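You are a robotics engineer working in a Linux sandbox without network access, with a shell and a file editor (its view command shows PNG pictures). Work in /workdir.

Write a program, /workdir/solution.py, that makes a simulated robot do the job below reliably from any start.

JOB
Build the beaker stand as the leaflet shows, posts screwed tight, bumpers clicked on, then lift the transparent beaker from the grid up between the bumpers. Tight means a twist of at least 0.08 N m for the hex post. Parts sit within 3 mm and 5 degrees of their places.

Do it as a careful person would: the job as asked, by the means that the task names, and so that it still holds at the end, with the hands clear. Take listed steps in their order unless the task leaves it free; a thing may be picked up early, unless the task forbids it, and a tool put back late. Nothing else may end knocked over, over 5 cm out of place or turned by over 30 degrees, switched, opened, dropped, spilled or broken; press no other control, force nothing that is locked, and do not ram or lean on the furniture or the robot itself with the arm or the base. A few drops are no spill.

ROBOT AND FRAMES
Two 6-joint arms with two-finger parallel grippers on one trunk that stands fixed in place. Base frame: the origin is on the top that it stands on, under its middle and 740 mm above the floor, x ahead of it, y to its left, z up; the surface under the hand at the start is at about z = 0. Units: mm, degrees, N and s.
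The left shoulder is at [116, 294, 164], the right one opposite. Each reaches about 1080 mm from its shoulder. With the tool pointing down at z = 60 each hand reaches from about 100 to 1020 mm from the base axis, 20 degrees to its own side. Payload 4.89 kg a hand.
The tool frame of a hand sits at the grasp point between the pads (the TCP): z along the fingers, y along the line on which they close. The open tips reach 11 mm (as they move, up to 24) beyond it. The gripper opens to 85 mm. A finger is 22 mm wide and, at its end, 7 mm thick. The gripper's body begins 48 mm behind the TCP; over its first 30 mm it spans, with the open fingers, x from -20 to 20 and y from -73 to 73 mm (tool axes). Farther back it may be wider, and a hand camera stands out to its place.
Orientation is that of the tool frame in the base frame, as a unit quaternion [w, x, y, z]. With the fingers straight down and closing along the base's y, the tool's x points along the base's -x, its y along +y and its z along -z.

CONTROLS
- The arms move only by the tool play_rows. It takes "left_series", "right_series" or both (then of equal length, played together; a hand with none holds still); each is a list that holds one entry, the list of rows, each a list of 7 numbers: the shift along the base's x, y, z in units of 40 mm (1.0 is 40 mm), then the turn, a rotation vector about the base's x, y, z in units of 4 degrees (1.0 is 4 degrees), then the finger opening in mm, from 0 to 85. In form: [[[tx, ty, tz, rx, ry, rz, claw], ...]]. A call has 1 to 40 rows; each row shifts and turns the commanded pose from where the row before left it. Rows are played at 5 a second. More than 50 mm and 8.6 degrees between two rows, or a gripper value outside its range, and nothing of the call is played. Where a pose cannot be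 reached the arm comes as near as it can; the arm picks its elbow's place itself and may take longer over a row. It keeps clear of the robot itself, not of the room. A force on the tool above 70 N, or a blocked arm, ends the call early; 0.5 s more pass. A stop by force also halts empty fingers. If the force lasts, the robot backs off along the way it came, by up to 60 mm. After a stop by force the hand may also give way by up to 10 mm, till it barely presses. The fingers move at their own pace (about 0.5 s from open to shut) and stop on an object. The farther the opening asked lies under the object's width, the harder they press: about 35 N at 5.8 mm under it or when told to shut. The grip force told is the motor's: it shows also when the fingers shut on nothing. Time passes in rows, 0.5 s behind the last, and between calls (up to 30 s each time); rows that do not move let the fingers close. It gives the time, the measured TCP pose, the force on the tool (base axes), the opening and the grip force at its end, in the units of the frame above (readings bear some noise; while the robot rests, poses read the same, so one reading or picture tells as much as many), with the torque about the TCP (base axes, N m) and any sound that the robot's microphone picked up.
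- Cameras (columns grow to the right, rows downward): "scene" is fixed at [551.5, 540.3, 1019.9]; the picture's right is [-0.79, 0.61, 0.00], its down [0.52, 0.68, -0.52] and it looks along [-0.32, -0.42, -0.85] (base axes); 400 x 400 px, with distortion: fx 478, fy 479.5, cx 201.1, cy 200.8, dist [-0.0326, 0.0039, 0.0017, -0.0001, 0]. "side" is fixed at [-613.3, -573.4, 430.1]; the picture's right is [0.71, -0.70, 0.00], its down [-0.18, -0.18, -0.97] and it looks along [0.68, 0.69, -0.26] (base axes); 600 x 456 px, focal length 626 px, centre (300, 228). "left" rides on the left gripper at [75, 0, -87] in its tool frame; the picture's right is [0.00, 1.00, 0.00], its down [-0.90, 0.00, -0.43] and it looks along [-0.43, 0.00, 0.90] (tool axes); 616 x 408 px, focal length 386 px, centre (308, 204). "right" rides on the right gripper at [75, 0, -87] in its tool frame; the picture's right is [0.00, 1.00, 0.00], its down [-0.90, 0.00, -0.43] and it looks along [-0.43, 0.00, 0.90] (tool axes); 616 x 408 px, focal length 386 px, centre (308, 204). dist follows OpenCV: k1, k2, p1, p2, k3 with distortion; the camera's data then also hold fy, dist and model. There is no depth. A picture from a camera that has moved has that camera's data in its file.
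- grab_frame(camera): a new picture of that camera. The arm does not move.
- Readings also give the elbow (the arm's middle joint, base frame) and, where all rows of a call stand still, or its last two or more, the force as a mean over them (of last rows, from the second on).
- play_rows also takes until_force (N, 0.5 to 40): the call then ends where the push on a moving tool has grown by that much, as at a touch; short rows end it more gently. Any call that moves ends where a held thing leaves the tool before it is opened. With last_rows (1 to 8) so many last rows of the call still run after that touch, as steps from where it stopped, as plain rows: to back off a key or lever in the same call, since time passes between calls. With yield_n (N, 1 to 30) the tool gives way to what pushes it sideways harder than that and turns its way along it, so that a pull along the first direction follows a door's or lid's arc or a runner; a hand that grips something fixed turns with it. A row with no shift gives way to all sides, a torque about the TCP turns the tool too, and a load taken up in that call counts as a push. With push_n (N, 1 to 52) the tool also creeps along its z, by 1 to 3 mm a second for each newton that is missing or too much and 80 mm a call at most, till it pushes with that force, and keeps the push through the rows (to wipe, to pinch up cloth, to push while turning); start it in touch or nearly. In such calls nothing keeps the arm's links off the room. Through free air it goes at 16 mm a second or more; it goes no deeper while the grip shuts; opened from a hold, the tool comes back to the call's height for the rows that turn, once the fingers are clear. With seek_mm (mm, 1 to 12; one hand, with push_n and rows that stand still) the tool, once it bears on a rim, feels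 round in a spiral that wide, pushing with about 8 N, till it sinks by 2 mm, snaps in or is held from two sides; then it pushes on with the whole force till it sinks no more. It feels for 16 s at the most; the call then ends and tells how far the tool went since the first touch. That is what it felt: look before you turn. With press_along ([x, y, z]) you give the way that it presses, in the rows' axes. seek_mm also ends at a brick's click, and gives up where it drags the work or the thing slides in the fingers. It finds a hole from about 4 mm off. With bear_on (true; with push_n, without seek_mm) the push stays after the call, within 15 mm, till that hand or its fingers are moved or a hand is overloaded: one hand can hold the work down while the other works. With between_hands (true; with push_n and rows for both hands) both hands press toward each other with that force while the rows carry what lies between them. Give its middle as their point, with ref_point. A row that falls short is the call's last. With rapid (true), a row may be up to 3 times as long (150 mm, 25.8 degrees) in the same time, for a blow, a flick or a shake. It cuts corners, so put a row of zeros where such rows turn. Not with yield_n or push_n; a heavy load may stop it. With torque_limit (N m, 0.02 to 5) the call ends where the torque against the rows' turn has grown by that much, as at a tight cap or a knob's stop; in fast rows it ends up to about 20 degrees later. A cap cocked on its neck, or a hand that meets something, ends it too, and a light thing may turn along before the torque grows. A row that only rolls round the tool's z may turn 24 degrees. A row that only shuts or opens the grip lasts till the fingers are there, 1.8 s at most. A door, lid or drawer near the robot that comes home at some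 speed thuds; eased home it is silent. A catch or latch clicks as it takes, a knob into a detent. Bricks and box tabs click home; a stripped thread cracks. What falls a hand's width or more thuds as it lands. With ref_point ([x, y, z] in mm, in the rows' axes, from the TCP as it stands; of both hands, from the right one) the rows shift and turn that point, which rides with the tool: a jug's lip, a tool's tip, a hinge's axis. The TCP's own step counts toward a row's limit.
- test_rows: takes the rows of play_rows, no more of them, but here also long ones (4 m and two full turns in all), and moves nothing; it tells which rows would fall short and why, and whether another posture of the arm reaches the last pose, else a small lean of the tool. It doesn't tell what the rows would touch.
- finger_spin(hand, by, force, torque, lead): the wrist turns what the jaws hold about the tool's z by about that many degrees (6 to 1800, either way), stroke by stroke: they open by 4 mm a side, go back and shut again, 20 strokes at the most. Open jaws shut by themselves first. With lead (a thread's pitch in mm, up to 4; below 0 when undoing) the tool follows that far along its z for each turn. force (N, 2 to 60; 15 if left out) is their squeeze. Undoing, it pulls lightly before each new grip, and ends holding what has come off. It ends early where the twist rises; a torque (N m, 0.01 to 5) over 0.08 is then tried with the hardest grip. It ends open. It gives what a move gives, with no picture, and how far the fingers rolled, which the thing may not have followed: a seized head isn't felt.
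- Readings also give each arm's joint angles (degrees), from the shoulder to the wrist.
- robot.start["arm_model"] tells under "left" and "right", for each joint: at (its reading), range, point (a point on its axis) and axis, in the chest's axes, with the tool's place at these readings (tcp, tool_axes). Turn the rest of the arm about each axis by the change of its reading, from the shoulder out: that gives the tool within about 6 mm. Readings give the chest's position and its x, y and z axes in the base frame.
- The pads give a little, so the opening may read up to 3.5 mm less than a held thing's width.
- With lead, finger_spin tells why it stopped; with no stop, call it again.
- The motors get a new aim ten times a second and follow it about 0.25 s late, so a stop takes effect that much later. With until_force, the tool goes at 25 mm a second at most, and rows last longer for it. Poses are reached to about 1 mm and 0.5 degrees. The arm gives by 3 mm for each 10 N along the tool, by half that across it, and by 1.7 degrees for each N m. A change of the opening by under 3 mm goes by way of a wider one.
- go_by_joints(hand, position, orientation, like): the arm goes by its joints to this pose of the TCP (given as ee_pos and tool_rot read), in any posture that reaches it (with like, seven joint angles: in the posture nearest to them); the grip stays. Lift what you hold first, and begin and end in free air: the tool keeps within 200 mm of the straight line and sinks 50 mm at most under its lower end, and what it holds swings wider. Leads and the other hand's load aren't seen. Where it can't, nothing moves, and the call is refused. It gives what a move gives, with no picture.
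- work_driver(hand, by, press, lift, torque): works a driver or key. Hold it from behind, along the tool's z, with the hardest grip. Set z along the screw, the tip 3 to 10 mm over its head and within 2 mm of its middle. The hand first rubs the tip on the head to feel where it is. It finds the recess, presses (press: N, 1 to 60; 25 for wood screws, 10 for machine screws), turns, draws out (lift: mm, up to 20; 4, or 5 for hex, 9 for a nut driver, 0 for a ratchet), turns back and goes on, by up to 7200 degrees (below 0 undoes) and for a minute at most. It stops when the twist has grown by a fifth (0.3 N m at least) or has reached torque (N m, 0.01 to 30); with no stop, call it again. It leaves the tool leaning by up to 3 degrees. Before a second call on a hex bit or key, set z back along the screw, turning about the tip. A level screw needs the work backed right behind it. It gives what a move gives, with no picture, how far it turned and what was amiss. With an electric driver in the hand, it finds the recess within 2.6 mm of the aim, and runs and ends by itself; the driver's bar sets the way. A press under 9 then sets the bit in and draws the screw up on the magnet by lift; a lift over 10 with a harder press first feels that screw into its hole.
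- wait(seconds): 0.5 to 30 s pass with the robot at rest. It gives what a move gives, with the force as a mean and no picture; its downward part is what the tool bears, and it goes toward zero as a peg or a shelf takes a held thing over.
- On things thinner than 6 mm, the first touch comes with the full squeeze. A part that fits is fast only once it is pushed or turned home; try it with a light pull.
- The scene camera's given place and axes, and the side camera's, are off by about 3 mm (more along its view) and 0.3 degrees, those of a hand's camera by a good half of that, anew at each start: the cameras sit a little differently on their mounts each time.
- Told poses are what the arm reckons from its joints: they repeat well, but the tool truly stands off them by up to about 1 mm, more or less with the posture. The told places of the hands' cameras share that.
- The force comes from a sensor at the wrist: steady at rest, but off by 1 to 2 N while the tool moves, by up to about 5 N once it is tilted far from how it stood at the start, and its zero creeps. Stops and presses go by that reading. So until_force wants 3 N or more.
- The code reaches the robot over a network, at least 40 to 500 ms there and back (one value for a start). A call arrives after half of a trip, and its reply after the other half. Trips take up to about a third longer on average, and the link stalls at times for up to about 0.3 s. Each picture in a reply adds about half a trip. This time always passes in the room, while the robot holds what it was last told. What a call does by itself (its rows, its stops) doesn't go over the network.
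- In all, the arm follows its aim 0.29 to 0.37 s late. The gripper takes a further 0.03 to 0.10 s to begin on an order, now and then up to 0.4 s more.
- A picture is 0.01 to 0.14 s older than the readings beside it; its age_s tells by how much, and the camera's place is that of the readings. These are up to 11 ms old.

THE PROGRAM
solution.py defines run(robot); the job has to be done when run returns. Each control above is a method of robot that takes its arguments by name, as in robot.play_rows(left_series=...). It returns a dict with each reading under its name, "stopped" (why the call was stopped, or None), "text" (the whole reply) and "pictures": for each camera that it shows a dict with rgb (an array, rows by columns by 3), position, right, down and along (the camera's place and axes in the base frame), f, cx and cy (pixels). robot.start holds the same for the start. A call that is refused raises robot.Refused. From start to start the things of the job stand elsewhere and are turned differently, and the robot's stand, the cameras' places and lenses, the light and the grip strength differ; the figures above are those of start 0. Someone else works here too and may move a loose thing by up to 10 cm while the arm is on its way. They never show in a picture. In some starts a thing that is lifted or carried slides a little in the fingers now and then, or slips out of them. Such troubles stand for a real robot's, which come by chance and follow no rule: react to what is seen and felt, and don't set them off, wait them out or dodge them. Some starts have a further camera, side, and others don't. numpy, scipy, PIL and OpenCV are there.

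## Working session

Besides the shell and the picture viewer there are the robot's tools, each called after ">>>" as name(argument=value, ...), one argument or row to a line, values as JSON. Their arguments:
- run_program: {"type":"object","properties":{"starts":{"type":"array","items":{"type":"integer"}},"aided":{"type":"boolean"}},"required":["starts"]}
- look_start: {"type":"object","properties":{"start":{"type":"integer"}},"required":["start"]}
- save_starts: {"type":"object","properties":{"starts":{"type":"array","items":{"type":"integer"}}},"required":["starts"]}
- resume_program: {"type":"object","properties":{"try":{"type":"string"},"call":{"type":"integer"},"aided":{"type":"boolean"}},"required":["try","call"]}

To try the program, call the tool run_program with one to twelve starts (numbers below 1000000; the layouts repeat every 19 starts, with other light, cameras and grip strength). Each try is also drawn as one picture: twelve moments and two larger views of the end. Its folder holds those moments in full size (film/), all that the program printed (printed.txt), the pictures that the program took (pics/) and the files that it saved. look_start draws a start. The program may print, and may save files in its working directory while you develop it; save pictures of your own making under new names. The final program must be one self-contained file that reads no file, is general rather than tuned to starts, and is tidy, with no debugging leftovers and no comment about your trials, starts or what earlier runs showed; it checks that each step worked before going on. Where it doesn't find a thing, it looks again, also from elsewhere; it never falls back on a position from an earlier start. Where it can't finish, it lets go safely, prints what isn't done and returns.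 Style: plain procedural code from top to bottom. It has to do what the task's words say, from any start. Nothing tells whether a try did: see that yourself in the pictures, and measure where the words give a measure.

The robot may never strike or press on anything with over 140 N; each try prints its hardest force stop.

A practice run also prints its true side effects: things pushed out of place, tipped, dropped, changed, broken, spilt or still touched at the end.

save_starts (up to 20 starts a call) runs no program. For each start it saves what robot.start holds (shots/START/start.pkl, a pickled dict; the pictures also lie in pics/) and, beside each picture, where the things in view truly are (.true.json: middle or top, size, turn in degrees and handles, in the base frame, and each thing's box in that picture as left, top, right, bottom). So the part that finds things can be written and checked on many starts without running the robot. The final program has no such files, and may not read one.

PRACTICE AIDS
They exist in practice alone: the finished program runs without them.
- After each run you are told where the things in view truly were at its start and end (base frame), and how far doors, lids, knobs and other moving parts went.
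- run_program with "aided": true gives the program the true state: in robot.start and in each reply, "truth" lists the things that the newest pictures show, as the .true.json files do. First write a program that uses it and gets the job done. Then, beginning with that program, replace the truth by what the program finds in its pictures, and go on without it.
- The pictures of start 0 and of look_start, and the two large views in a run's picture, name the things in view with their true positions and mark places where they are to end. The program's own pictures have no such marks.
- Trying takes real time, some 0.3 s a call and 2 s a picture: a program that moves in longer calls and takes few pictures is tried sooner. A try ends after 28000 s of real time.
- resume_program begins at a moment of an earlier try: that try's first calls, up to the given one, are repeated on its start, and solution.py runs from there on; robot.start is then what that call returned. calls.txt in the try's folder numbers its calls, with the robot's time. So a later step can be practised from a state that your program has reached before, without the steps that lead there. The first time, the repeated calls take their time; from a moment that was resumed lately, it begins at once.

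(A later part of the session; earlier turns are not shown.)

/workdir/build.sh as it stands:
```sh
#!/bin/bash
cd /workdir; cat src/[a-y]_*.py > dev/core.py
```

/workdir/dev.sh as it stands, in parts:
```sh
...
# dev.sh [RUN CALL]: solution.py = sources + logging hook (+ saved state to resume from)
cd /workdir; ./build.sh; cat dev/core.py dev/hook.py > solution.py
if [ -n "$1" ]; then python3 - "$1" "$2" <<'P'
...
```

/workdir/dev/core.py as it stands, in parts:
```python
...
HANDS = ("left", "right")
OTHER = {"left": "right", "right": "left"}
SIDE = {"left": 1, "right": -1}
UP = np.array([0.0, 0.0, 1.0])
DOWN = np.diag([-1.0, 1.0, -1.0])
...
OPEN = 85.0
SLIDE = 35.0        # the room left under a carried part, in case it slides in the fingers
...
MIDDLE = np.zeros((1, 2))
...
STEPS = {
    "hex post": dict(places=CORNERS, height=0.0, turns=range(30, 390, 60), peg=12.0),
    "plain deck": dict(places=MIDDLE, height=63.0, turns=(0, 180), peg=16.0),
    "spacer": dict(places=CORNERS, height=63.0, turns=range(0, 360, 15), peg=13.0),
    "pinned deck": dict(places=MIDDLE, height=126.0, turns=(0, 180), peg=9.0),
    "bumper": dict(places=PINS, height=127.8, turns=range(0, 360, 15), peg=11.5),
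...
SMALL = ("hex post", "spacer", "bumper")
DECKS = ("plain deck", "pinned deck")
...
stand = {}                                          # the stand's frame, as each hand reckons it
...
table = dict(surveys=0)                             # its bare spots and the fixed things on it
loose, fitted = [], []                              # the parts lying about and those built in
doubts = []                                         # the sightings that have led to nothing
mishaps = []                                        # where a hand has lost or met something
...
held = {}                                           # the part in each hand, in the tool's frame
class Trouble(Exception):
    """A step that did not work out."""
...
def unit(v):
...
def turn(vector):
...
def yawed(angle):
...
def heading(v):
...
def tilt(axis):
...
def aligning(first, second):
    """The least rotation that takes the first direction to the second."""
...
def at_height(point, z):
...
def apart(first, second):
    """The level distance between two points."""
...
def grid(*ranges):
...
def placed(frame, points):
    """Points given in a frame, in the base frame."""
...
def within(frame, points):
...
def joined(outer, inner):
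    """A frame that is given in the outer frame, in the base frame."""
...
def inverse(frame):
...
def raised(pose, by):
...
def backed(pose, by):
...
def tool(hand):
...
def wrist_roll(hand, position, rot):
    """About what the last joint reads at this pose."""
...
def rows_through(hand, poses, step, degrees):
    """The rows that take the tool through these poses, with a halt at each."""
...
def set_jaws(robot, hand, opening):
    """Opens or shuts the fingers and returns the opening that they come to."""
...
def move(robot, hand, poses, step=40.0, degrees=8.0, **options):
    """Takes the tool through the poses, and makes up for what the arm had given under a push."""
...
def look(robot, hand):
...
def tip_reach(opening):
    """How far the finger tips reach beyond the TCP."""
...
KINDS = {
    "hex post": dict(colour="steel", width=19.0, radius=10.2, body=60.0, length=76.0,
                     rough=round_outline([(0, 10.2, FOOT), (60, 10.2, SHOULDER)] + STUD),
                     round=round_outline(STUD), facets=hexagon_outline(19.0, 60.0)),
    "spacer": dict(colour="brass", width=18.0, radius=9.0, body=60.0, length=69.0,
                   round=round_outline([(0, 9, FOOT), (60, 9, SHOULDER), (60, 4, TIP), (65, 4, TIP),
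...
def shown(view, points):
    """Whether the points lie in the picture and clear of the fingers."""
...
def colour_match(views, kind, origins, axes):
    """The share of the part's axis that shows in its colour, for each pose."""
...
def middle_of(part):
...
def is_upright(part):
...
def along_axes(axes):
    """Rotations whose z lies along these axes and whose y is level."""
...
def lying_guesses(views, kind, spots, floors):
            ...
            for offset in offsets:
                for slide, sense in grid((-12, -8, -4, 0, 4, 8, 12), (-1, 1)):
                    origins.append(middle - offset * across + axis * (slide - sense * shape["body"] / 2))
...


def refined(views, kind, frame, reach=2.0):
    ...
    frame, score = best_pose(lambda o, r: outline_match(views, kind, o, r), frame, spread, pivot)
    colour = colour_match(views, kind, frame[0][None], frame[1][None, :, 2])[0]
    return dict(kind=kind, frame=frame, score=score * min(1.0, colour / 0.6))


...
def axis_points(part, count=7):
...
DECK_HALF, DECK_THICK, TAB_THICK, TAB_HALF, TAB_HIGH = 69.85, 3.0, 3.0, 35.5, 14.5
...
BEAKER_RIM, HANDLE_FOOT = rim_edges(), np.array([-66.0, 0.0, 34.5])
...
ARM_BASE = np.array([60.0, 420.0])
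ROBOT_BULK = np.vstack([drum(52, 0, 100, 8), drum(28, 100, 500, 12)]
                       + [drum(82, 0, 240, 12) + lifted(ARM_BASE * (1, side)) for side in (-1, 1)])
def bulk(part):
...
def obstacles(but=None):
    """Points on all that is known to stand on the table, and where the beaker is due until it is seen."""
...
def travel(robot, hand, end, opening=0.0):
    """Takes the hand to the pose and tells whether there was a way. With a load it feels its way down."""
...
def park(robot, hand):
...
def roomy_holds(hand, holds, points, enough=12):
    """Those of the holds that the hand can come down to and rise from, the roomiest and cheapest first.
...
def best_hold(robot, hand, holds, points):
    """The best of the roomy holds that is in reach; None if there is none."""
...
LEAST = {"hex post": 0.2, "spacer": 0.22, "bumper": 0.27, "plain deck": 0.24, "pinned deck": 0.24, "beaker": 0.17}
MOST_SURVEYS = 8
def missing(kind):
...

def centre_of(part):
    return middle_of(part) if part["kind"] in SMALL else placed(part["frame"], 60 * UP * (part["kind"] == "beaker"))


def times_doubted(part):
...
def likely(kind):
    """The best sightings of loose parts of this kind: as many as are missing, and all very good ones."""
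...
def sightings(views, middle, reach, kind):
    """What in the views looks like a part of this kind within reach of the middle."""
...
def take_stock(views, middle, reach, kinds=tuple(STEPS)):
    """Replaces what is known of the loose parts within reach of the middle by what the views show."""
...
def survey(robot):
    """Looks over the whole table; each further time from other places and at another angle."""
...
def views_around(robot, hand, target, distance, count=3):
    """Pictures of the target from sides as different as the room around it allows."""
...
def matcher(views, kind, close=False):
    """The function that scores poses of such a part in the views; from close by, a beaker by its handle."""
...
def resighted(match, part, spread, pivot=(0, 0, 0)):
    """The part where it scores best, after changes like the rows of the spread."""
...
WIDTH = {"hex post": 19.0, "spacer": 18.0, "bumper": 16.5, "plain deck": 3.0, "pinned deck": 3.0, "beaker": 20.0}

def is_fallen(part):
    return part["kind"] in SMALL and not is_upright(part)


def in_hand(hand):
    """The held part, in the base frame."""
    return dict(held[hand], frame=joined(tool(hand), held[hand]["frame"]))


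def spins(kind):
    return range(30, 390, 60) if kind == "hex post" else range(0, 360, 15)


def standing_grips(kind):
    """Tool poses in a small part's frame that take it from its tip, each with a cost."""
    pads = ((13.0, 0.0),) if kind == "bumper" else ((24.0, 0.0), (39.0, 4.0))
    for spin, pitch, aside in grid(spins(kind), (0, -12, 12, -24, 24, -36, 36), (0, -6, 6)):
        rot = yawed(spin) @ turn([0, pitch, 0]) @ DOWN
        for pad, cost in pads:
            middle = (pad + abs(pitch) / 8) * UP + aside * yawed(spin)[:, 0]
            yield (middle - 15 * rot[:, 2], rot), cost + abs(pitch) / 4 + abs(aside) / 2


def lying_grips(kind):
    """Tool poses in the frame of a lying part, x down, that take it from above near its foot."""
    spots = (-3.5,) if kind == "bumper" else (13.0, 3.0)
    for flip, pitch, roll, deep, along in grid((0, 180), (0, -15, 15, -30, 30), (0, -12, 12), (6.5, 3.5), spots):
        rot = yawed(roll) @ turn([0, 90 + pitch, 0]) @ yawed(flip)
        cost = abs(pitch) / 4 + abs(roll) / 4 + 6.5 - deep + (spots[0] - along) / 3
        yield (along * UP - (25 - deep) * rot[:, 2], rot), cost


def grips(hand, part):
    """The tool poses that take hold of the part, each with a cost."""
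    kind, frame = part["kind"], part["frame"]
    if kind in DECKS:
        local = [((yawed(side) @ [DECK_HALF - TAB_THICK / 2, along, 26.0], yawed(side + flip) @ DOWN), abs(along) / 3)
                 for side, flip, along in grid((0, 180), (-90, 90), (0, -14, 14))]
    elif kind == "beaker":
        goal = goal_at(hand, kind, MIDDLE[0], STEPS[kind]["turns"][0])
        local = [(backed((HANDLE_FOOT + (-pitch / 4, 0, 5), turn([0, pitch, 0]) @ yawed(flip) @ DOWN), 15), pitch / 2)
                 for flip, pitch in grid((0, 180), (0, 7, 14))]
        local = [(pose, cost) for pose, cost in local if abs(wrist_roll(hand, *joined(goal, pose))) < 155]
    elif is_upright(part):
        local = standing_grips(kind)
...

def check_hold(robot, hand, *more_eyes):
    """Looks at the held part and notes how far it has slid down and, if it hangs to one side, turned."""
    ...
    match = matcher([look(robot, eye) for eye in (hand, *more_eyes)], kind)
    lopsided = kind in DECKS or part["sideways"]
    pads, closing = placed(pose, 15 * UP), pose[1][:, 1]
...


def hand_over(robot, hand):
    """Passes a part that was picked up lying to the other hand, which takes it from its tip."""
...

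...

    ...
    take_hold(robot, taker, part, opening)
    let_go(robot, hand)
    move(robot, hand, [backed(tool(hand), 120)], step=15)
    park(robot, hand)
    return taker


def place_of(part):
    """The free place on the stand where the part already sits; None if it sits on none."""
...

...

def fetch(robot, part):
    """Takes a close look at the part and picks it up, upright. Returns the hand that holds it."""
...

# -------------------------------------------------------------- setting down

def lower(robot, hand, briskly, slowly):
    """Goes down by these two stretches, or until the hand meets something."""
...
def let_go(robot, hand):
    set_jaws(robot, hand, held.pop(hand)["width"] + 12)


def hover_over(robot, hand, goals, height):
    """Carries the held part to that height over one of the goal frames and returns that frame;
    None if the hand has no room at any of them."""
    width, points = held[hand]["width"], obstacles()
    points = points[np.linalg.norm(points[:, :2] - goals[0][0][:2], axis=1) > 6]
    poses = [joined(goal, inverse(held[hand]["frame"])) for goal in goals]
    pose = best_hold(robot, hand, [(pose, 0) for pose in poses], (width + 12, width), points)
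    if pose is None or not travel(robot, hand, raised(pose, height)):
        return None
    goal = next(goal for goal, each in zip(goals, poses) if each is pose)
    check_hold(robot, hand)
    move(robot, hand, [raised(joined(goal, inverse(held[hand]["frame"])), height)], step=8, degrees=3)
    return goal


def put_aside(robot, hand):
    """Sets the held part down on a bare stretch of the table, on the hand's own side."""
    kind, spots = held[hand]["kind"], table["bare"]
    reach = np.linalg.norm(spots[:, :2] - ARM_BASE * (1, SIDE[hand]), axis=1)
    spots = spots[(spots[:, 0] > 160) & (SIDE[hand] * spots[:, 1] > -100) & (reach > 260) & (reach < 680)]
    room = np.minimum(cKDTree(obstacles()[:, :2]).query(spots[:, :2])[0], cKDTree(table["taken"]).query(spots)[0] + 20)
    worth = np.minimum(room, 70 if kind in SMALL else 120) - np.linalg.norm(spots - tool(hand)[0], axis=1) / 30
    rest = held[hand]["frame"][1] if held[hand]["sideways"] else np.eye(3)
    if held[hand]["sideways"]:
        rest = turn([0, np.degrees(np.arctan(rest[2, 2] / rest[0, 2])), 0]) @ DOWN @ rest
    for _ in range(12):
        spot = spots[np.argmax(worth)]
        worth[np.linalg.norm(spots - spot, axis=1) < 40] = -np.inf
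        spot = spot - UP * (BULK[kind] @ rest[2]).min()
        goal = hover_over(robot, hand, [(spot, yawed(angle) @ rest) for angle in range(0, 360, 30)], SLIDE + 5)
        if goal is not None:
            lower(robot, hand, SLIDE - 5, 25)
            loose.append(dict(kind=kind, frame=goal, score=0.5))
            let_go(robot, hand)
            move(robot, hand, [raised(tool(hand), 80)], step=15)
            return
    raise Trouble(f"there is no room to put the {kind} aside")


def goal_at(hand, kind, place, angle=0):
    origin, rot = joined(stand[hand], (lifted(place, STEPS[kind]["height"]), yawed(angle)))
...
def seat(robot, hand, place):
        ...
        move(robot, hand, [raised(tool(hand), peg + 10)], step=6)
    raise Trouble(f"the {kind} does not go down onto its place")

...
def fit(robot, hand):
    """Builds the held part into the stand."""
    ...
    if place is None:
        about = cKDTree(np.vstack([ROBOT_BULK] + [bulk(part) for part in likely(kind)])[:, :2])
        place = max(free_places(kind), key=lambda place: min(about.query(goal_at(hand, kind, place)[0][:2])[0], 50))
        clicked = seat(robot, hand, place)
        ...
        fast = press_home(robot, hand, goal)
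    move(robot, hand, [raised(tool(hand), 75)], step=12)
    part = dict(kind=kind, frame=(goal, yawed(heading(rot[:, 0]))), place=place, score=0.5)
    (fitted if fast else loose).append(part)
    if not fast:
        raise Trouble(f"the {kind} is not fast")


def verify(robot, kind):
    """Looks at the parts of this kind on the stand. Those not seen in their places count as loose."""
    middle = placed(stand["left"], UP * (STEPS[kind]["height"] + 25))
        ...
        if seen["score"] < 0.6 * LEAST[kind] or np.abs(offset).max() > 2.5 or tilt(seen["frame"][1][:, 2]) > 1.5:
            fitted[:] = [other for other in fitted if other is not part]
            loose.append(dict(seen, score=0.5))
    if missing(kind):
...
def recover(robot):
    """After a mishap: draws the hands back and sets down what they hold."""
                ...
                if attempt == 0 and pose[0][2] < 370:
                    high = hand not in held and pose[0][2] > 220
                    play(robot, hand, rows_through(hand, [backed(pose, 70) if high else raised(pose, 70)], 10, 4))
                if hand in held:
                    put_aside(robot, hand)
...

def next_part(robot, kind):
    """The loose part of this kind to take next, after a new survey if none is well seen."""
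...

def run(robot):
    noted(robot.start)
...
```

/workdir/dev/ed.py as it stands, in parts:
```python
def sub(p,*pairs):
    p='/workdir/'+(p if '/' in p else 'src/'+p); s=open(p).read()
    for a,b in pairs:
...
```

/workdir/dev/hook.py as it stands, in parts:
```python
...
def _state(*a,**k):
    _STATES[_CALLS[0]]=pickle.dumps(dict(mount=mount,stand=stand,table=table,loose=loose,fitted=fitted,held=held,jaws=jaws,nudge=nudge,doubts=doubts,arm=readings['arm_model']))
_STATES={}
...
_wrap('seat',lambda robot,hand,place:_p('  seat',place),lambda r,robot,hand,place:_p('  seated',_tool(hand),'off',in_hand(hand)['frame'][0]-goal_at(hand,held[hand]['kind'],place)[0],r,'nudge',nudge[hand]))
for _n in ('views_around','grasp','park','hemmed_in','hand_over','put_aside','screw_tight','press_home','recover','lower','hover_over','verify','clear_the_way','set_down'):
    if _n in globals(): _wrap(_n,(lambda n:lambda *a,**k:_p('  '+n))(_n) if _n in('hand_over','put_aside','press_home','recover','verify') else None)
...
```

```bash
cd /workdir && cat > tmp/l4.py <<'P'
import sys; sys.path.insert(0,'/workdir/dev')
from evalsurvey import *
from viz import overlay
from core import *
ims=[]
for run,k,at in (('019_start18',2,(690,-450)),('019_start0',0,(574,-383)),('017_start2',0,(630,-435)),('019_start1',0,(685,-539))):
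    D=load(run); E=sets(D)[k]; V=[view(e) for e in E]; state(E[0])
    P=[p for p in sightings(V,np.array([*at,0.]),60,'hex post')]
    p=P[0]; print(centre_of(p),tilt(p['frame'][1][:,2]),p['score'])
    vs=[v for v in V if shown(v,centre_of(p))]; print(len(vs))
    for v in (vs+vs+vs)[:3]: ims.append(overlay(C,v,'hex post',p['frame'],70,300))
mont(ims,6,scale=0.75)
P
python3 tmp/l4.py
```

```text
[ 698.7 -445.6   12.4] 121.87485149529346 0.3334543430883383
1
[ 574.1 -383.2   25. ] 56.066850650557804 0.2935871067821212
1
[ 630.4 -434.9   15. ] 122.21228531615819 0.28757920633561374
1
[ 684.6 -539.1   15.4] 124.13464149176232 0.302902886448963
1
```

View /workdir/tmp/a.png

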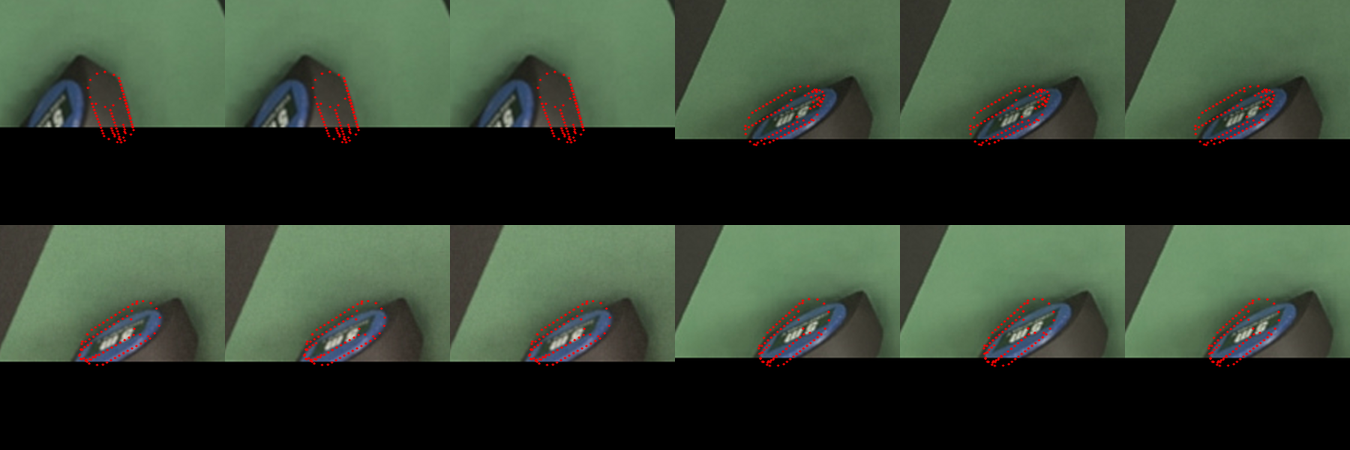

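```bash
cd /workdir && python3 - <<'P'
import sys; sys.path.insert(0,'dev')
from ed import *
sub('e_parts.py',('''    colour = colour_match(views, kind, frame[0][None], frame[1][None, :, 2])[0]
    return dict(kind=kind, frame=frame, score=score * min(1.0, colour / 0.6))
''','''    score *= min(1.0, colour_match(views, kind, frame[0][None], frame[1][None, :, 2])[0] / 0.6)
    if sum(shown(view, placed(frame, pivot)) for view in views) < 2:
        score *= 0.8
    if 0.47 < abs(frame[1][2, 2]) < 0.82:     # a slope at which few things rest
        score *= 0.85
    return dict(kind=kind, frame=frame, score=score)
'''),('(-12, -8, -4, 0, 4, 8, 12)','(-10, -5, 0, 5, 10)'))

cut('j_work.py','def is_fallen(','def check_hold(','''def in_hand(hand):
    """The held part, in the base frame."""
    return dict(held[hand], frame=joined(tool(hand), held[hand]["frame"]))


def spins(kind):
    return range(30, 390, 60) if kind == "hex post" else range(0, 360, 15)


def hold_of(pose, cost, width, play=16.0):
    return dict(pose=pose, cost=cost, width=width, opening=min(width + play, OPEN))


def standing_holds(kind, pitches):
    """Holds in the frame of a standing small part."""
    pads = ((13.0, 0.0),) if kind == "bumper" else ((24.0, 0.0), (39.0, 4.0))
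    for spin, pitch, aside in grid(spins(kind), pitches, (0, -6, 6)):
        rot = yawed(spin) @ turn([0, pitch, 0]) @ DOWN
        for pad, cost in pads:
            middle = (pad + abs(pitch) / 8) * UP + aside * yawed(spin)[:, 0]
            yield hold_of((middle - 15 * rot[:, 2], rot), cost + abs(pitch) / 4 + abs(aside) / 2, WIDTH[kind])


def lying_holds(kind):
    """Holds in the frame of a lying part, x down. The cheap ones are near its foot and leave its tip
    to the other hand; the others, across it anywhere or by its ends, serve to get it into the open."""
    length, width = KINDS[kind]["length"], 22.0 if kind == "hex post" else WIDTH[kind]
    spots = {-3.5: 0, 10: 10, 22: 11} if kind == "bumper" else {13: 0, 3: 3, 25: 10, 35: 10, 45: 10, 55: 11}
    for flip, pitch, roll, deep in grid((0, 180), (0, -15, 15, -30, 30), (0, -12, 12), (6.5, 3.5)):
        rot = yawed(roll) @ turn([0, 90 + pitch, 0]) @ yawed(flip)
        cost = abs(pitch) / 4 + abs(roll) / 4 + 6.5 - deep
        for along, play in grid(list(spots), (14, 8)):
            pose = along * UP + (deep - tip_reach(width)) * rot[:, 2], rot
            yield hold_of(pose, cost + spots[along] + (14 - play) / 2, width, play)
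    for flip, roll, aside in grid((-90, 90), (0, -15, 15, -30, 30), (0, -4, 4, -7, 7)):
        rot = yawed(roll) @ turn([0, 90, 0]) @ yawed(flip)
        pose = length / 2 * UP + aside * rot[:, 0] + (6 - abs(roll) / 8 - tip_reach(length)) * rot[:, 2], rot
        yield hold_of(pose, 11 + abs(roll) / 4 + abs(aside) / 2, length, 12)


def holds_on(hand, part):
    """The ways to take hold of the part."""
    kind, frame = part["kind"], part["frame"]
    if kind in DECKS:
        holds = [hold_of((yawed(side) @ [DECK_HALF - TAB_THICK / 2, along, 26.0], yawed(side + flip) @ DOWN),
                         abs(along) / 3, WIDTH[kind])
                 for side, flip, along in grid((0, 180), (-90, 90), (0, -14, 14))]
    elif kind == "beaker":
        goal = goal_at(hand, kind, MIDDLE[0], STEPS[kind]["turns"][0])
        holds = [hold_of(backed((HANDLE_FOOT + (-pitch / 4, 0, 5), turn([0, pitch, 0]) @ yawed(flip) @ DOWN), 15),
                         pitch / 2, WIDTH[kind]) for flip, pitch in grid((0, 180), (0, 7, 14))]
        holds = [hold for hold in holds if abs(wrist_roll(hand, *joined(goal, hold["pose"]))) < 155]
    elif is_upright(part):
        holds = standing_holds(kind, (0, -12, 12, -24, 24, -36, 36))
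    elif tilt(frame[1][:, 2]) > 145:
        frame, holds = joined(frame, (KINDS[kind]["length"] * UP, DOWN)), standing_holds(kind, (0, -12, -24, -36))
    else:
        frame, holds = (frame[0], along_axes(frame[1][:, 2])), lying_holds(kind)
    return [dict(hold, pose=joined(frame, hold["pose"])) for hold in holds]


def take_hold(robot, hand, part, hold):
    """Shuts the fingers on the part and checks that it is between them."""
    width = set_jaws(robot, hand, 0)
    if not 0.8 * hold["width"] - 1 < width < hold["width"] + 4:
        set_jaws(robot, hand, hold["opening"])
        raise Trouble(f"the fingers did not shut on the {part['kind']}")
    origin, rot = joined(inverse(tool(hand)), part["frame"])
    if part["kind"] in SMALL and abs(rot[1, 2]) < 0.7:
        origin, rot = origin * [1, 0, 1], aligning(rot[:, 2], rot[:, 2] * [1, 0, 1]) @ rot
    held[hand] = dict(kind=part["kind"], frame=(origin, rot), width=width, place=place_of(part),
                      fallen=part["kind"] in SMALL and rot[2, 2] > -0.7)


def grasp(robot, hand, part):
    """Takes hold of a loose part, after a last look from above it. Tells whether there was room."""
    kind = part["kind"]
    park(robot, OTHER[hand])
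    hold = best_hold(robot, hand, holds_on(hand, part), obstacles(but=part))
    if hold is None or not travel(robot, hand, raised(hold["pose"], 85 if kind in SMALL else 70), hold["opening"]):
        return False
    spread = 1.5 * np.eye(6)[[0, 1] if kind == "beaker" else [0, 1, 5]]
    again = resighted(matcher([look(robot, hand)], kind, close=True), part, spread,
                      within(part["frame"], centre_of(part)))
    shift = centre_of(again) - centre_of(part)
    if again["score"] < 0.6 * LEAST[kind] or np.linalg.norm(shift) > 5:
        raise Trouble(f"the {kind} is no longer where it was seen")
    pose = hold["pose"][0] + shift / 2, hold["pose"][1]
    move(robot, hand, [raised(pose, 65), pose], step=5, until_force=6)
    take_hold(robot, hand, dict(part, frame=(part["frame"][0] + shift / 2, part["frame"][1])), hold)
    forget(loose, part)
    return True


''')
sub('j_work.py',('part["sideways"]','part["fallen"]'))
cut('j_work.py','def hand_over(','def place_of(','''def can_pass(part):
    """Whether a held part that has fallen is held across its foot, so that another hand can take its tip."""
    return abs(part["frame"][1][0, 2]) > 0.8 and within(part["frame"], 22 * UP)[2] < KINDS[part["kind"]]["body"] / 3


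def hand_over(robot, hand):
    """Passes a part that was picked up lying to the other hand, which takes it from its tip."""
    taker, kind = OTHER[hand], held[hand]["kind"]
    axis, own = unit([0, -SIDE[hand], 1]), held[hand]["frame"][1][:, 2]
    rots = [Rotation.align_vectors([axis, (sense, 0, 0)], [own, (0, 1, 0)])[0].as_matrix() for sense in (-1, 1)]
    meeting = np.array([stand[hand][0][0] + 125, 0, 200])
    if not any(travel(robot, hand, raised((meeting, min(rots, key=lambda rot: rot[2, 2])), by)) for by in (0, 60)):
        raise Trouble("the hands find no way to each other")

    def pose_on(part):
        beyond = 34.0 if kind == "bumper" else 54.0
        return max((joined(part["frame"], (beyond * UP, yawed(spin) @ DOWN)) for spin in spins(kind)),
                   key=lambda pose: pose[1][:, 0] @ tool(hand)[1][:, 2])

    hold = hold_of(pose_on(in_hand(hand)), 0, WIDTH[kind])
    set_jaws(robot, taker, hold["opening"])
    move(robot, taker, [raised(backed(hold["pose"], 200), 40), backed(hold["pose"], 70)])
    check_hold(robot, hand, taker)
    move(robot, taker, [backed(pose_on(in_hand(hand)), 60)], step=10, degrees=4)
    part = resighted(matcher([look(robot, taker)], kind), in_hand(hand), np.eye(6)[:3])
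    if part["score"] < LEAST[kind]:
        raise Trouble(f"the {taker} hand does not see the {kind} that it is to take")
    move(robot, taker, [backed(pose_on(part), 55), pose_on(part)], step=4, until_force=5)
    take_hold(robot, taker, part, hold)
    let_go(robot, hand)
    move(robot, hand, [backed(tool(hand), 120)], step=15)
    park(robot, hand)
    return taker


''')
cut('j_work.py','def fetch(','# -------------------------------------------------------------- setting','''def hands_for(spot):
    return HANDS if spot[1] > (stand["left"][0][1] - 40) / 2 else HANDS[::-1]


def is_sure(part, doubted):
    """Whether a sighting from close by is good enough to reach for."""
    return part["score"] > LEAST[part["kind"]] + (0.05 if is_upright(part) else 0.11) - (0.03 if doubted else 0)


def fetch(robot, part):
    """Takes a close look at the part and picks it up. Returns the hand that holds it."""
    kind, doubted = part["kind"], times_doubted(part)
    for _ in range(3):
        spot = centre_of(part)
        hands = hands_for(spot)[::-1 if doubted % 3 == 2 and abs(spot[1]) < 200 else 1]
        views = views_around(robot, hands[0], spot, 230 if kind in SMALL else 280)
        forget(loose, part)
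        take_stock(views, spot, 130)
        near = [other for other in loose
                if other["kind"] == kind and is_sure(other, doubted) and apart(centre_of(other), spot) < 130]
        if not near:
            raise Trouble(f"a closer look shows no {kind} there")
        part = min(near, key=lambda other: apart(centre_of(other), spot))
        if apart(centre_of(part), spot) < 25:
            break
    hand = next((hand for hand in hands if grasp(robot, hand, part)), None)
    if hand is None:
        raise Trouble(f"there is no room to take hold of the {kind}")
    if held[hand]["place"] is None:
        move(robot, hand, [raised(tool(hand), 25)], step=6)
    return hand_over(robot, hand) if can_pass(held[hand]) else hand


''')
cut('j_work.py','def hover_over(','def goal_at(','''def hover_over(robot, hand, goals, height):
    """Carries the held part to that height over one of the goal frames and returns that frame;
    None if the hand has no room at any of them."""
    points = obstacles()
    points = points[np.linalg.norm(points[:, :2] - goals[0][0][:2], axis=1) > 6]
    holds = [dict(hold_of(joined(goal, inverse(held[hand]["frame"])), 0, held[hand]["width"], 12), goal=goal)
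             for goal in goals]
    hold = best_hold(robot, hand, holds, points)
    if hold is None or not travel(robot, hand, raised(hold["pose"], height)):
        return None
    check_hold(robot, hand)
    move(robot, hand, [raised(joined(hold["goal"], inverse(held[hand]["frame"])), height)], step=8, degrees=3)
    return hold["goal"]


def resting_frame(part):
    """How a held part comes to rest at the origin: standing if it is held so, else lying
    or, if it is on its head, aslant so that it topples."""
    if not part["fallen"]:
        return np.zeros(3), np.eye(3)
    (origin, rot), axis = part["frame"], part["frame"][1][:, 2]
    lean = 0 if abs(axis[1]) > 0.7 else 45 if axis[2] > 0.7 else np.degrees(np.arctan(axis[2] / axis[0]))
    pose = np.zeros(3), turn([0, lean, 0]) @ DOWN
    tips = grid((-13, 13), (0,), (tip_reach(part["width"]) + 1,))
    lowest = placed(pose, np.vstack([bulk(part), tips]))[:, 2].min()
    return joined((-at_height(placed(pose, middle_of(part)), lowest), pose[1]), (origin, rot))


def put_aside(robot, hand):
    """Sets the held part down on a bare stretch of the table, on the hand's own side."""
    kind, spots, rest = held[hand]["kind"], table["bare"], resting_frame(held[hand])
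    reach = np.linalg.norm(spots[:, :2] - ARM_BASE * (1, SIDE[hand]), axis=1)
    spots = spots[(spots[:, 0] > 160) & (SIDE[hand] * spots[:, 1] > -100) & (reach > 280) & (reach < 680)]
    room = np.minimum(cKDTree(obstacles()[:, :2]).query(spots[:, :2])[0], cKDTree(table["taken"]).query(spots)[0] + 20)
    worth = np.minimum(room, 80 if kind in SMALL else 120) - np.linalg.norm(spots - tool(hand)[0], axis=1) / 30
    for _ in range(12):
        spot = spots[np.argmax(worth)] + DECK_THICK * UP * (kind in DECKS)
        worth[np.linalg.norm(spots - spot, axis=1) < 40] = -np.inf
        goal = hover_over(robot, hand, [joined((spot, yawed(angle)), rest) for angle in range(0, 360, 30)], SLIDE + 5)
        if goal is not None:
            lower(robot, hand, SLIDE - 5, 25)
            loose.append(dict(kind=kind, frame=goal, score=0.5))
            let_go(robot, hand)
            move(robot, hand, [raised(tool(hand), 80)], step=15)
            return
    raise Trouble(f"there is no room to put the {kind} aside")


''')
sub('j_work.py',('''    set_jaws(robot, hand, held.pop(hand)["width"] + 12)''','''    set_jaws(robot, hand, min(held.pop(hand)["width"] + 12, OPEN))'''),
('''    raise Trouble(f"the {kind} does not go down onto its place")''','''    mishaps.append(goals[0][0])
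    raise Trouble(f"the {kind} does not go down onto its place")'''),
('''        about = cKDTree(np.vstack([ROBOT_BULK] + [bulk(part) for part in likely(kind)])[:, :2])
''','''        about = cKDTree(np.vstack([ROBOT_BULK] + [bulk(part) for each in SMALL for part in likely(each)])[:, :2])
'''),
('''    let_go(robot, hand)
    fast = True
''','''    part = dict(kind=kind, frame=(goal, yawed(heading(rot[:, 0]))), place=place, score=0.5)
    loose.append(part)
    let_go(robot, hand)
    fast = True
'''),
('''    move(robot, hand, [raised(tool(hand), 75)], step=12)
    part = dict(kind=kind, frame=(goal, yawed(heading(rot[:, 0]))), place=place, score=0.5)
    (fitted if fast else loose).append(part)
    if not fast:
        raise Trouble(f"the {kind} is not fast")
''','''    if not fast:
        raise Trouble(f"the {kind} is not fast")
    forget(loose, part)
    fitted.append(part)
    move(robot, hand, [raised(tool(hand), 75)], step=12)
'''),
('''            fitted[:] = [other for other in fitted if other is not part]
''','''            forget(fitted, part)
'''),
('''                    high = hand not in held and pose[0][2] > 220
                    play(robot, hand, rows_through(hand, [backed(pose, 70) if high else raised(pose, 70)], 10, 4))
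''','''                    meeting = hand not in held and np.linalg.norm(pose[0] - tool(OTHER[hand])[0]) < 200
                    play(robot, hand, rows_through(hand, [backed(pose, 70) if meeting else raised(pose, 70)], 10, 4))
'''))
cut('j_work.py','def next_part(','def run(','''def well_seen(kind):
    return [part for part in likely(kind) if part["score"] > LEAST[kind] + 0.07]


def look_again(robot, kind):
    """Looks round each place where something went wrong, and over the whole table if a part is lost."""
    while mishaps:
        spot = mishaps.pop()
        floor = max([20] + [part["frame"][0][2] for part in fitted if apart(part["frame"][0], spot) < 100])
        take_stock(views_around(robot, hands_for(spot)[0], at_height(spot, floor), 300), spot, 200)
        if len(well_seen(kind)) < missing(kind) and table["surveys"] < MOST_SURVEYS:
            survey(robot)


def next_part(robot, kind):
    """The loose part of this kind to take next, after a new survey if none is well seen."""
    parts = well_seen(kind)
    while not parts and table["surveys"] < MOST_SURVEYS:
        survey(robot)
        parts = likely(kind)
    if not likely(kind):
        raise Trouble(f"no {kind} is to be seen")
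    return min(parts or likely(kind), key=lambda part: (times_doubted(part), apart(centre_of(part), stand["left"][0])))


def in_the_way(part):
    """The nearest small part beside one that has defied the hands twice."""
    gap = cKDTree(bulk(part)).query
    others = [(gap(middle_of(other))[0], other) for kind in SMALL for other in well_seen(kind)
              if times_doubted(part) > max(1, times_doubted(other))]
    return next((other for distance, other in sorted(others, key=lambda each: each[0]) if distance < 60), None)


def hemmed_in(kind):
    """A loose part of a later step that the hands could no longer take once the stand has grown."""
    order = list(STEPS)
    for later in SMALL:
        grown = [bulk(dict(kind=each, frame=goal_at("left", each, place)))
                 for each in order[:order.index(later) + 1] for place in STEPS[each]["places"]]
        for part in likely(later) if order.index(later) > order.index(kind) else []:
            if apart(centre_of(part), stand["left"][0]) < 170 and not times_doubted(part):
                points = np.vstack([obstacles(but=part)] + grown)
                if all(len(roomy_holds(hand, holds_on(hand, part), points, 3)) < 3 for hand in HANDS):
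                    return part
    return None


def build(robot, kind):
    """Does one step of the leaflet, trying again after each mishap."""
    for _ in range(14 + 4 * missing(kind)):
        part = None
        try:
            look_again(robot, kind)
            if not missing(kind):
                return verify(robot, kind)
            part = hemmed_in(kind) or next_part(robot, kind)
            part = in_the_way(part) or part
            hand = fetch(robot, part)
            if part["kind"] == kind and not held[hand]["fallen"]:
                fit(robot, hand)
            else:
                put_aside(robot, hand)
        except (Trouble, robot.Refused) as trouble:
            print("Trying again:", trouble)
            doubts.extend([part] if part else [])
            recover(robot)
    raise Trouble(f"too many tries with the {kind}")


''')
sub('i_look.py',('''def centre_of(part):''','''def forget(parts, part):
    parts[:] = [other for other in parts if other is not part]


def centre_of(part):'''))
sub('dev/hook.py',("doubts=doubts,arm","doubts=doubts,mishaps=mishaps,arm"),("'verify','clear_the_way','set_down')","'verify','look_again')"))
P
./build.sh; grep -n "sideways\|grips(" dev/core.py; python3 -c "
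import sys; sys.path.insert(0,'dev'); import core"
```

```text
(no output)
```

```bash
cd /workdir && python3 - <<'P'
import sys; sys.path.insert(0,'dev')
from ed import *
sub('j_work.py',('width, play=16.0):','width, slack=16.0):'),('min(width + play, OPEN)','min(width + slack, OPEN)'),('for along, play in','for along, slack in'),('(14 - play) / 2, width, play)','(14 - slack) / 2, width, slack)'))
P
./build.sh
cat > tmp/g1.py <<'P'
import sys; sys.path.insert(0,'/workdir/dev')
from logs2 import *
from core import *
import time
D=load(sys.argv[1]); rng=np.random.default_rng(int(sys.argv[3])); kind=sys.argv[2]
E=[e for e in D['log'] if e['stack'][-1:]==['grasp'] and sum(p['kind']==kind for p in e['fitted'])==3][0]
state(E); S=stand['left'][0]; loose[:]=[p for p in loose if p['kind']!=kind]
P=obstacles(); n=0; res=[]
L=KINDS[kind]['length']; r=WIDTH[kind]/2
top=max([p['frame'][0][2] for p in fitted if p['kind'] in DECKS],default=None)
while n<40:
    xy=S[:2]+rng.normal(0,85,2); ax=yawed(rng.uniform(0,360))[:,0]
    ends=xy+np.outer([-L/2,L/2],ax[:2])-S[:2]
    onplate=(np.abs(ends[:,0])<83)&(ends[:,1]<83)&(ends[:,1]>-197)
    if top and (np.abs(xy-S[:2])<62).all(): z=top
    elif onplate.all(): z=12.7
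    else: z=0
    part=dict(kind=kind,frame=(at_height(xy,z+r)-ax*L/2,along_axes(ax)),score=.5)
    Q=P[P[:,2]>z+1]
    g=cKDTree(Q).query(axis_points(part,15))[0].min()-r
    if g<0 or (g>6 and rng.random()<0.8): continue
    n+=1; t=time.time()
    H=[roomy_holds(h,holds_on(h,part),P) for h in HANDS]
    c=min([h[0]['cost'] for h in H if h],default=-1)
    res.append(c)
    if c<0: print('  none at',(xy-S[:2]).round(),z,'heading',round(heading(ax)),'gap %.1f'%g,'%.0fs'%(time.time()-t),flush=True)
res=np.array(res); print(kind,'none',(res<0).sum(),'cheap',((res>=0)&(res<10)).sum(),'rescue',(res>=10).sum())
P
(python3 tmp/g1.py 017_start2 "hex post" 1 > tmp/l1.txt 2>&1; python3 tmp/g1.py 017_start2 bumper 1 >> tmp/l1.txt 2>&1 ) & python3 tmp/g1.py 017_start2 spacer 1 > tmp/l2.txt 2>&1; wait; cat tmp/l1.txt tmp/l2.txt
```

```text
  none at [148.  15.] 0 heading 49 gap 5.3 1s
  none at [ -32. -101.] 12.7 heading -27 gap 2.3 3s
  none at [-33. 319.] 0 heading -134 gap 0.9 1s
hex post none 3 cheap 24 rescue 13
  none at [29. 70.] 12.7 heading 52 gap 9.8 1s
  none at [77. 38.] 12.7 heading -62 gap 4.8 2s
  none at [49. 31.] 138.84032392186128 heading 10 gap 3.3 1s
  none at [76. 27.] 12.7 heading 69 gap 13.8 2s
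  none at [ 76. -29.] 12.7 heading -62 gap 13.7 2s
  none at [-54.  -0.] 138.84032392186128 heading 114 gap 0.6 1s
  none at [40. 74.] 12.7 heading 143 gap 0.6 2s
  none at [-99.  71.] 0 heading 106 gap 5.2 1s
  none at [168.  18.] 0 heading 130 gap 3.0 1s
  none at [244.  75.] 0 heading -142 gap 43.3 1s
  none at [-55. -20.] 138.84032392186128 heading 67 gap 2.0 1s
  none at [-11. -99.] 12.7 heading 57 gap 13.5 2s
  none at [ 64. -27.] 12.7 heading 48 gap 0.3 2s
  none at [ 44. -97.] 12.7 heading -15 gap 26.0 2s
  none at [ 53. -30.] 138.84032392186128 heading -113 gap 1.5 2s
  none at [ 73. -38.] 12.7 heading -30 gap 3.7 2s
  none at [ 41. -77.] 12.7 heading 59 gap 1.3 2s
  none at [97.  1.] 0 heading -70 gap 2.8 1s
  none at [-47.  75.] 12.7 heading 135 gap 2.9 2s
  none at [-29.  70.] 12.7 heading -67 gap 9.7 3s
  none at [97. 49.] 0 heading 108 gap 3.2 1s
  none at [  22. -111.] 12.7 heading 147 gap 5.9 2s
bumper none 22 cheap 6 rescue 12
  none at [-77. -33.] 12.7 heading 83 gap 8.0 4s
  none at [ 71. -49.] 12.7 heading -91 gap 0.3 4s
  none at [-19. -89.] 12.7 heading -70 gap 4.2 3s
  none at [-11. -70.] 12.7 heading -46 gap 1.0 3s
  none at [ 40. -93.] 12.7 heading -131 gap 2.7 4s
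  none at [-51. -91.] 12.7 heading 58 gap 2.5 3s
spacer none 6 cheap 21 rescue 13
```

```bash
cd /workdir && ./dev.sh
```

```text
(no output)
```

>>> run_program(
  starts=[18,0],
  aided=true,
)

```text
start 18: the program ran to its end; ended at 1472 s after 667 calls; force stops 0; side effects: none; picture: runs/022_start18/film.png
truly, at the start (base frame, mm): brass spacer middle [190.0, 107.0, 35.0], turned 94.0 degrees; brass spacer middle [154.0, 104.0, 35.0], turned 0.0 degrees; brass spacer middle [82.0, -88.0, 35.0], turned -85.0 degrees; brass spacer middle [160.0, -33.0, 35.0], turned 55.0 degrees; plain deck middle [410.0, 284.0, 25.0], turned -104.0 degrees; pinned deck middle [399.0, -404.0, 25.0], turned -70.0 degrees; small transparent beaker middle [359.0, -226.0, 72.0], turned 37.0 degrees; hex post middle [286.0, 95.0, 44.0], turned -90.0 degrees; hex post middle [341.0, 95.0, 44.0], turned -90.0 degrees; hex post middle [396.0, 95.0, 44.0], turned -90.0 degrees; hex post middle [529.0, 29.0, 10.0], turned 79.0 degrees; guide bumper middle [186.0, -143.0, 11.0], turned 1.0 degrees; guide bumper middle [273.0, 2.0, 11.0], turned -93.0 degrees; guide bumper middle [257.0, -122.0, 11.0], turned -81.0 degrees; guide bumper middle [217.0, -207.0, 11.0], turned 34.0 degrees; leaflet middle [641.0, 72.0, 133.0], turned -92.0 degrees
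truly, at the end (base frame, mm): brass spacer middle [419.0, 1.0, 110.0], turned 49.0 degrees; brass spacer middle [317.0, -101.0, 110.0], turned 0.0 degrees; brass spacer middle [317.0, 1.0, 110.0], turned -130.0 degrees; brass spacer middle [419.0, -101.0, 110.0], turned 160.0 degrees; plain deck middle [368.0, -51.0, 82.0], turned 90.0 degrees; pinned deck middle [368.0, -50.0, 145.0], turned 90.0 degrees; small transparent beaker middle [355.0, -64.0, 180.0], turned 44.0 degrees; hex post middle [317.0, -101.0, 51.0], turned -90.0 degrees; hex post middle [419.0, -101.0, 51.0], turned -149.0 degrees; hex post middle [419.0, 1.0, 51.0], turned -150.0 degrees; hex post middle [317.0, 1.0, 51.0], turned 26.0 degrees; guide bumper middle [368.0, -93.0, 151.0], turned -14.0 degrees; guide bumper middle [411.0, -50.0, 151.0], turned -139.0 degrees; guide bumper middle [368.0, -8.0, 151.0], turned -36.0 degrees; guide bumper middle [326.0, -50.0, 151.0], turned 20.0 degrees; parts bin middle [648.0, 410.0, 63.0], turned -86.0 degrees
3 150. ] t0 y-46 s0.53 moved [ 1.  -0.5 -0.7]
[622]   resighted verify bumper [368.1  -7.5 149.4] t0 y45 s0.52 moved [ 0.5  0.4 -1.3]
[622]   resighted verify bumper [367.8 -92.7 149.4] t0 y-15 s0.49 moved [ 0.2 -1.  -1.2]
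[622]   resighted verify bumper [325.2 -50.1 149.5] t0 y-16 s0.53 moved [-0.5 -0.2 -1.2]
[622] FETCH t1389 beaker [ 373.8 -214.6   91.5] t0 y37 s0.32
[636] stock cpu136 beaker [ 373.9 -214.3   91.7] t0 y37 s0.28
[640]   resighted grasp beaker [ 374.3 -213.9   91.7] t0 y37 s0.25 moved [0.4 0.4 0. ]
[642]   hold right [ 321.7 -253.7   86. ] lean [ 0. -0.] yaw 37 beaker [-65.7   0.3  54.3] ax [0.0, 0.0, -1.0] w17.6
[643]   seat [0. 0.]
[649]    ['lower'] r [321.3, -96.3, 194.4] F [-1.0, -0.1, 0.4] o 17.2 ['stopped in row 40 (right hand): the force on the tool changed by as mu']
[649]   seated right [321.3 -96.3 194.4] lean [-0.1 -0. ] yaw 45 off [0.1 0.  1.2] False nudge [-0.2 -0.3  0. ]
[651]   verify
[665]   resighted verify beaker [367.8 -50.6 199.2] t0 y44 s0.33 moved [ 0.2 -0.7  0.9]
The stand is built and the beaker stands on it.
cpu 136 pictures 125 calls 667

start 0: the program ran to its end; ended at 1424 s after 704 calls; force stops 0; side effects: none; picture: runs/022_start0/film.png
truly, at the start (base frame, mm): brass spacer middle [337.0, 233.0, 41.0], turned -5.0 degrees; brass spacer middle [157.0, 58.0, 35.0], turned -178.0 degrees; brass spacer middle [381.0, 83.0, 35.0], turned -76.0 degrees; brass spacer middle [62.0, 190.0, 35.0], turned -82.0 degrees; plain deck middle [261.0, 432.0, 22.0], turned -170.0 degrees; pinned deck middle [274.0, -330.0, 22.0], turned -129.0 degrees; small transparent beaker middle [253.0, -123.0, 72.0], turned 35.0 degrees; hex post middle [186.0, 195.0, 44.0], turned -90.0 degrees; hex post middle [241.0, 195.0, 44.0], turned -90.0 degrees; hex post middle [279.0, 187.0, 44.0], turned 70.0 degrees; hex post middle [351.0, 195.0, 44.0], turned -90.0 degrees; guide bumper middle [108.0, 135.0, 11.0], turned -40.0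 degrees; guide bumper middle [161.0, 104.0, 11.0], turned -154.0 degrees; guide bumper middle [119.0, 25.0, 11.0], turned -117.0 degrees; guide bumper middle [119.0, -77.0, 11.0], turned 86.0 degrees; parts bin middle [548.0, 510.0, 63.0], turned -86.0 degrees
truly, at the end (base frame, mm): brass spacer middle [337.0, 233.0, 41.0], turned -5.0 degrees; brass spacer middle [157.0, 58.0, 35.0], turned -178.0 degrees; brass spacer middle [381.0, 83.0, 35.0], turned -76.0 degrees; brass spacer middle [62.0, 190.0, 35.0], turned -82.0 degrees; plain deck middle [261.0, 432.0, 22.0], turned -170.0 degrees; pinned deck middle [274.0, -330.0, 22.0], turned -129.0 degrees; small transparent beaker middle [253.0, -123.0, 72.0], turned 35.0 degrees; hex post middle [217.0, 101.0, 51.0], turned -90.0 degrees; hex post middle [319.0, 101.0, 51.0], turned -151.0 degrees; hex post middle [319.0, -1.0, 51.0], turned 29.0 degrees; hex post middle [217.0, -1.0, 51.0], turned -90.0 degrees; guide bumper middle [108.0, 135.0, 11.0], turned -40.0 degrees; guide bumper middle [161.0, 104.0, 11.0], turned -154.0 degrees; guide bumper middle [119.0, 25.0, 11.0], turned -117.0 degrees; guide bumper middle [119.0, -77.0, 11.0], turned 86.0 degrees; parts bin middle [548.0, 510.0, 63.0], turned -86.0 degrees
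rt: row 2, 3 (row 2: the arm would meet the robot's body; short by 33.0 mm and 3.0 degrees; no clear posture reaches the last 
[692]   test: left hand would fall short: row 3, 4, 5, 6, 7, 8, 9 (row 3: the arm would meet the robot's body; short by 10.0 mm and 16.0 degrees; another posture of
[698] stock cpu169 plain deck [260.9 430.8  16.6] t10 y100 s0.41
[701]   test: right hand would fall short: row 5, 6, 7, 8, 9 (row 5: joint 3 at its end (1 is at the shoulder); short by 80.0 mm and 2.0 degrees; no clear posture r
[702]   test: right hand would fall short: row 7, 8 (row 7: the arm would meet the other arm; short by 34.0 mm and 0.0 degrees; no clear posture reaches the last po
[703]   test: right hand would fall short: row 5, 6, 7 (row 5: joint 3 at its end (1 is at the shoulder); short by 81.0 mm and 17.0 degrees; another posture of the 
Trying again: there is no room to take hold of the plain deck
[704]   recover
Stopped: too many tries with the plain deck
[704]   recover
Not done: 1 x plain deck, 4 x spacer, 1 x pinned deck, 4 x bumper, 1 x beaker
cpu 169 pictures 105 calls 704
```

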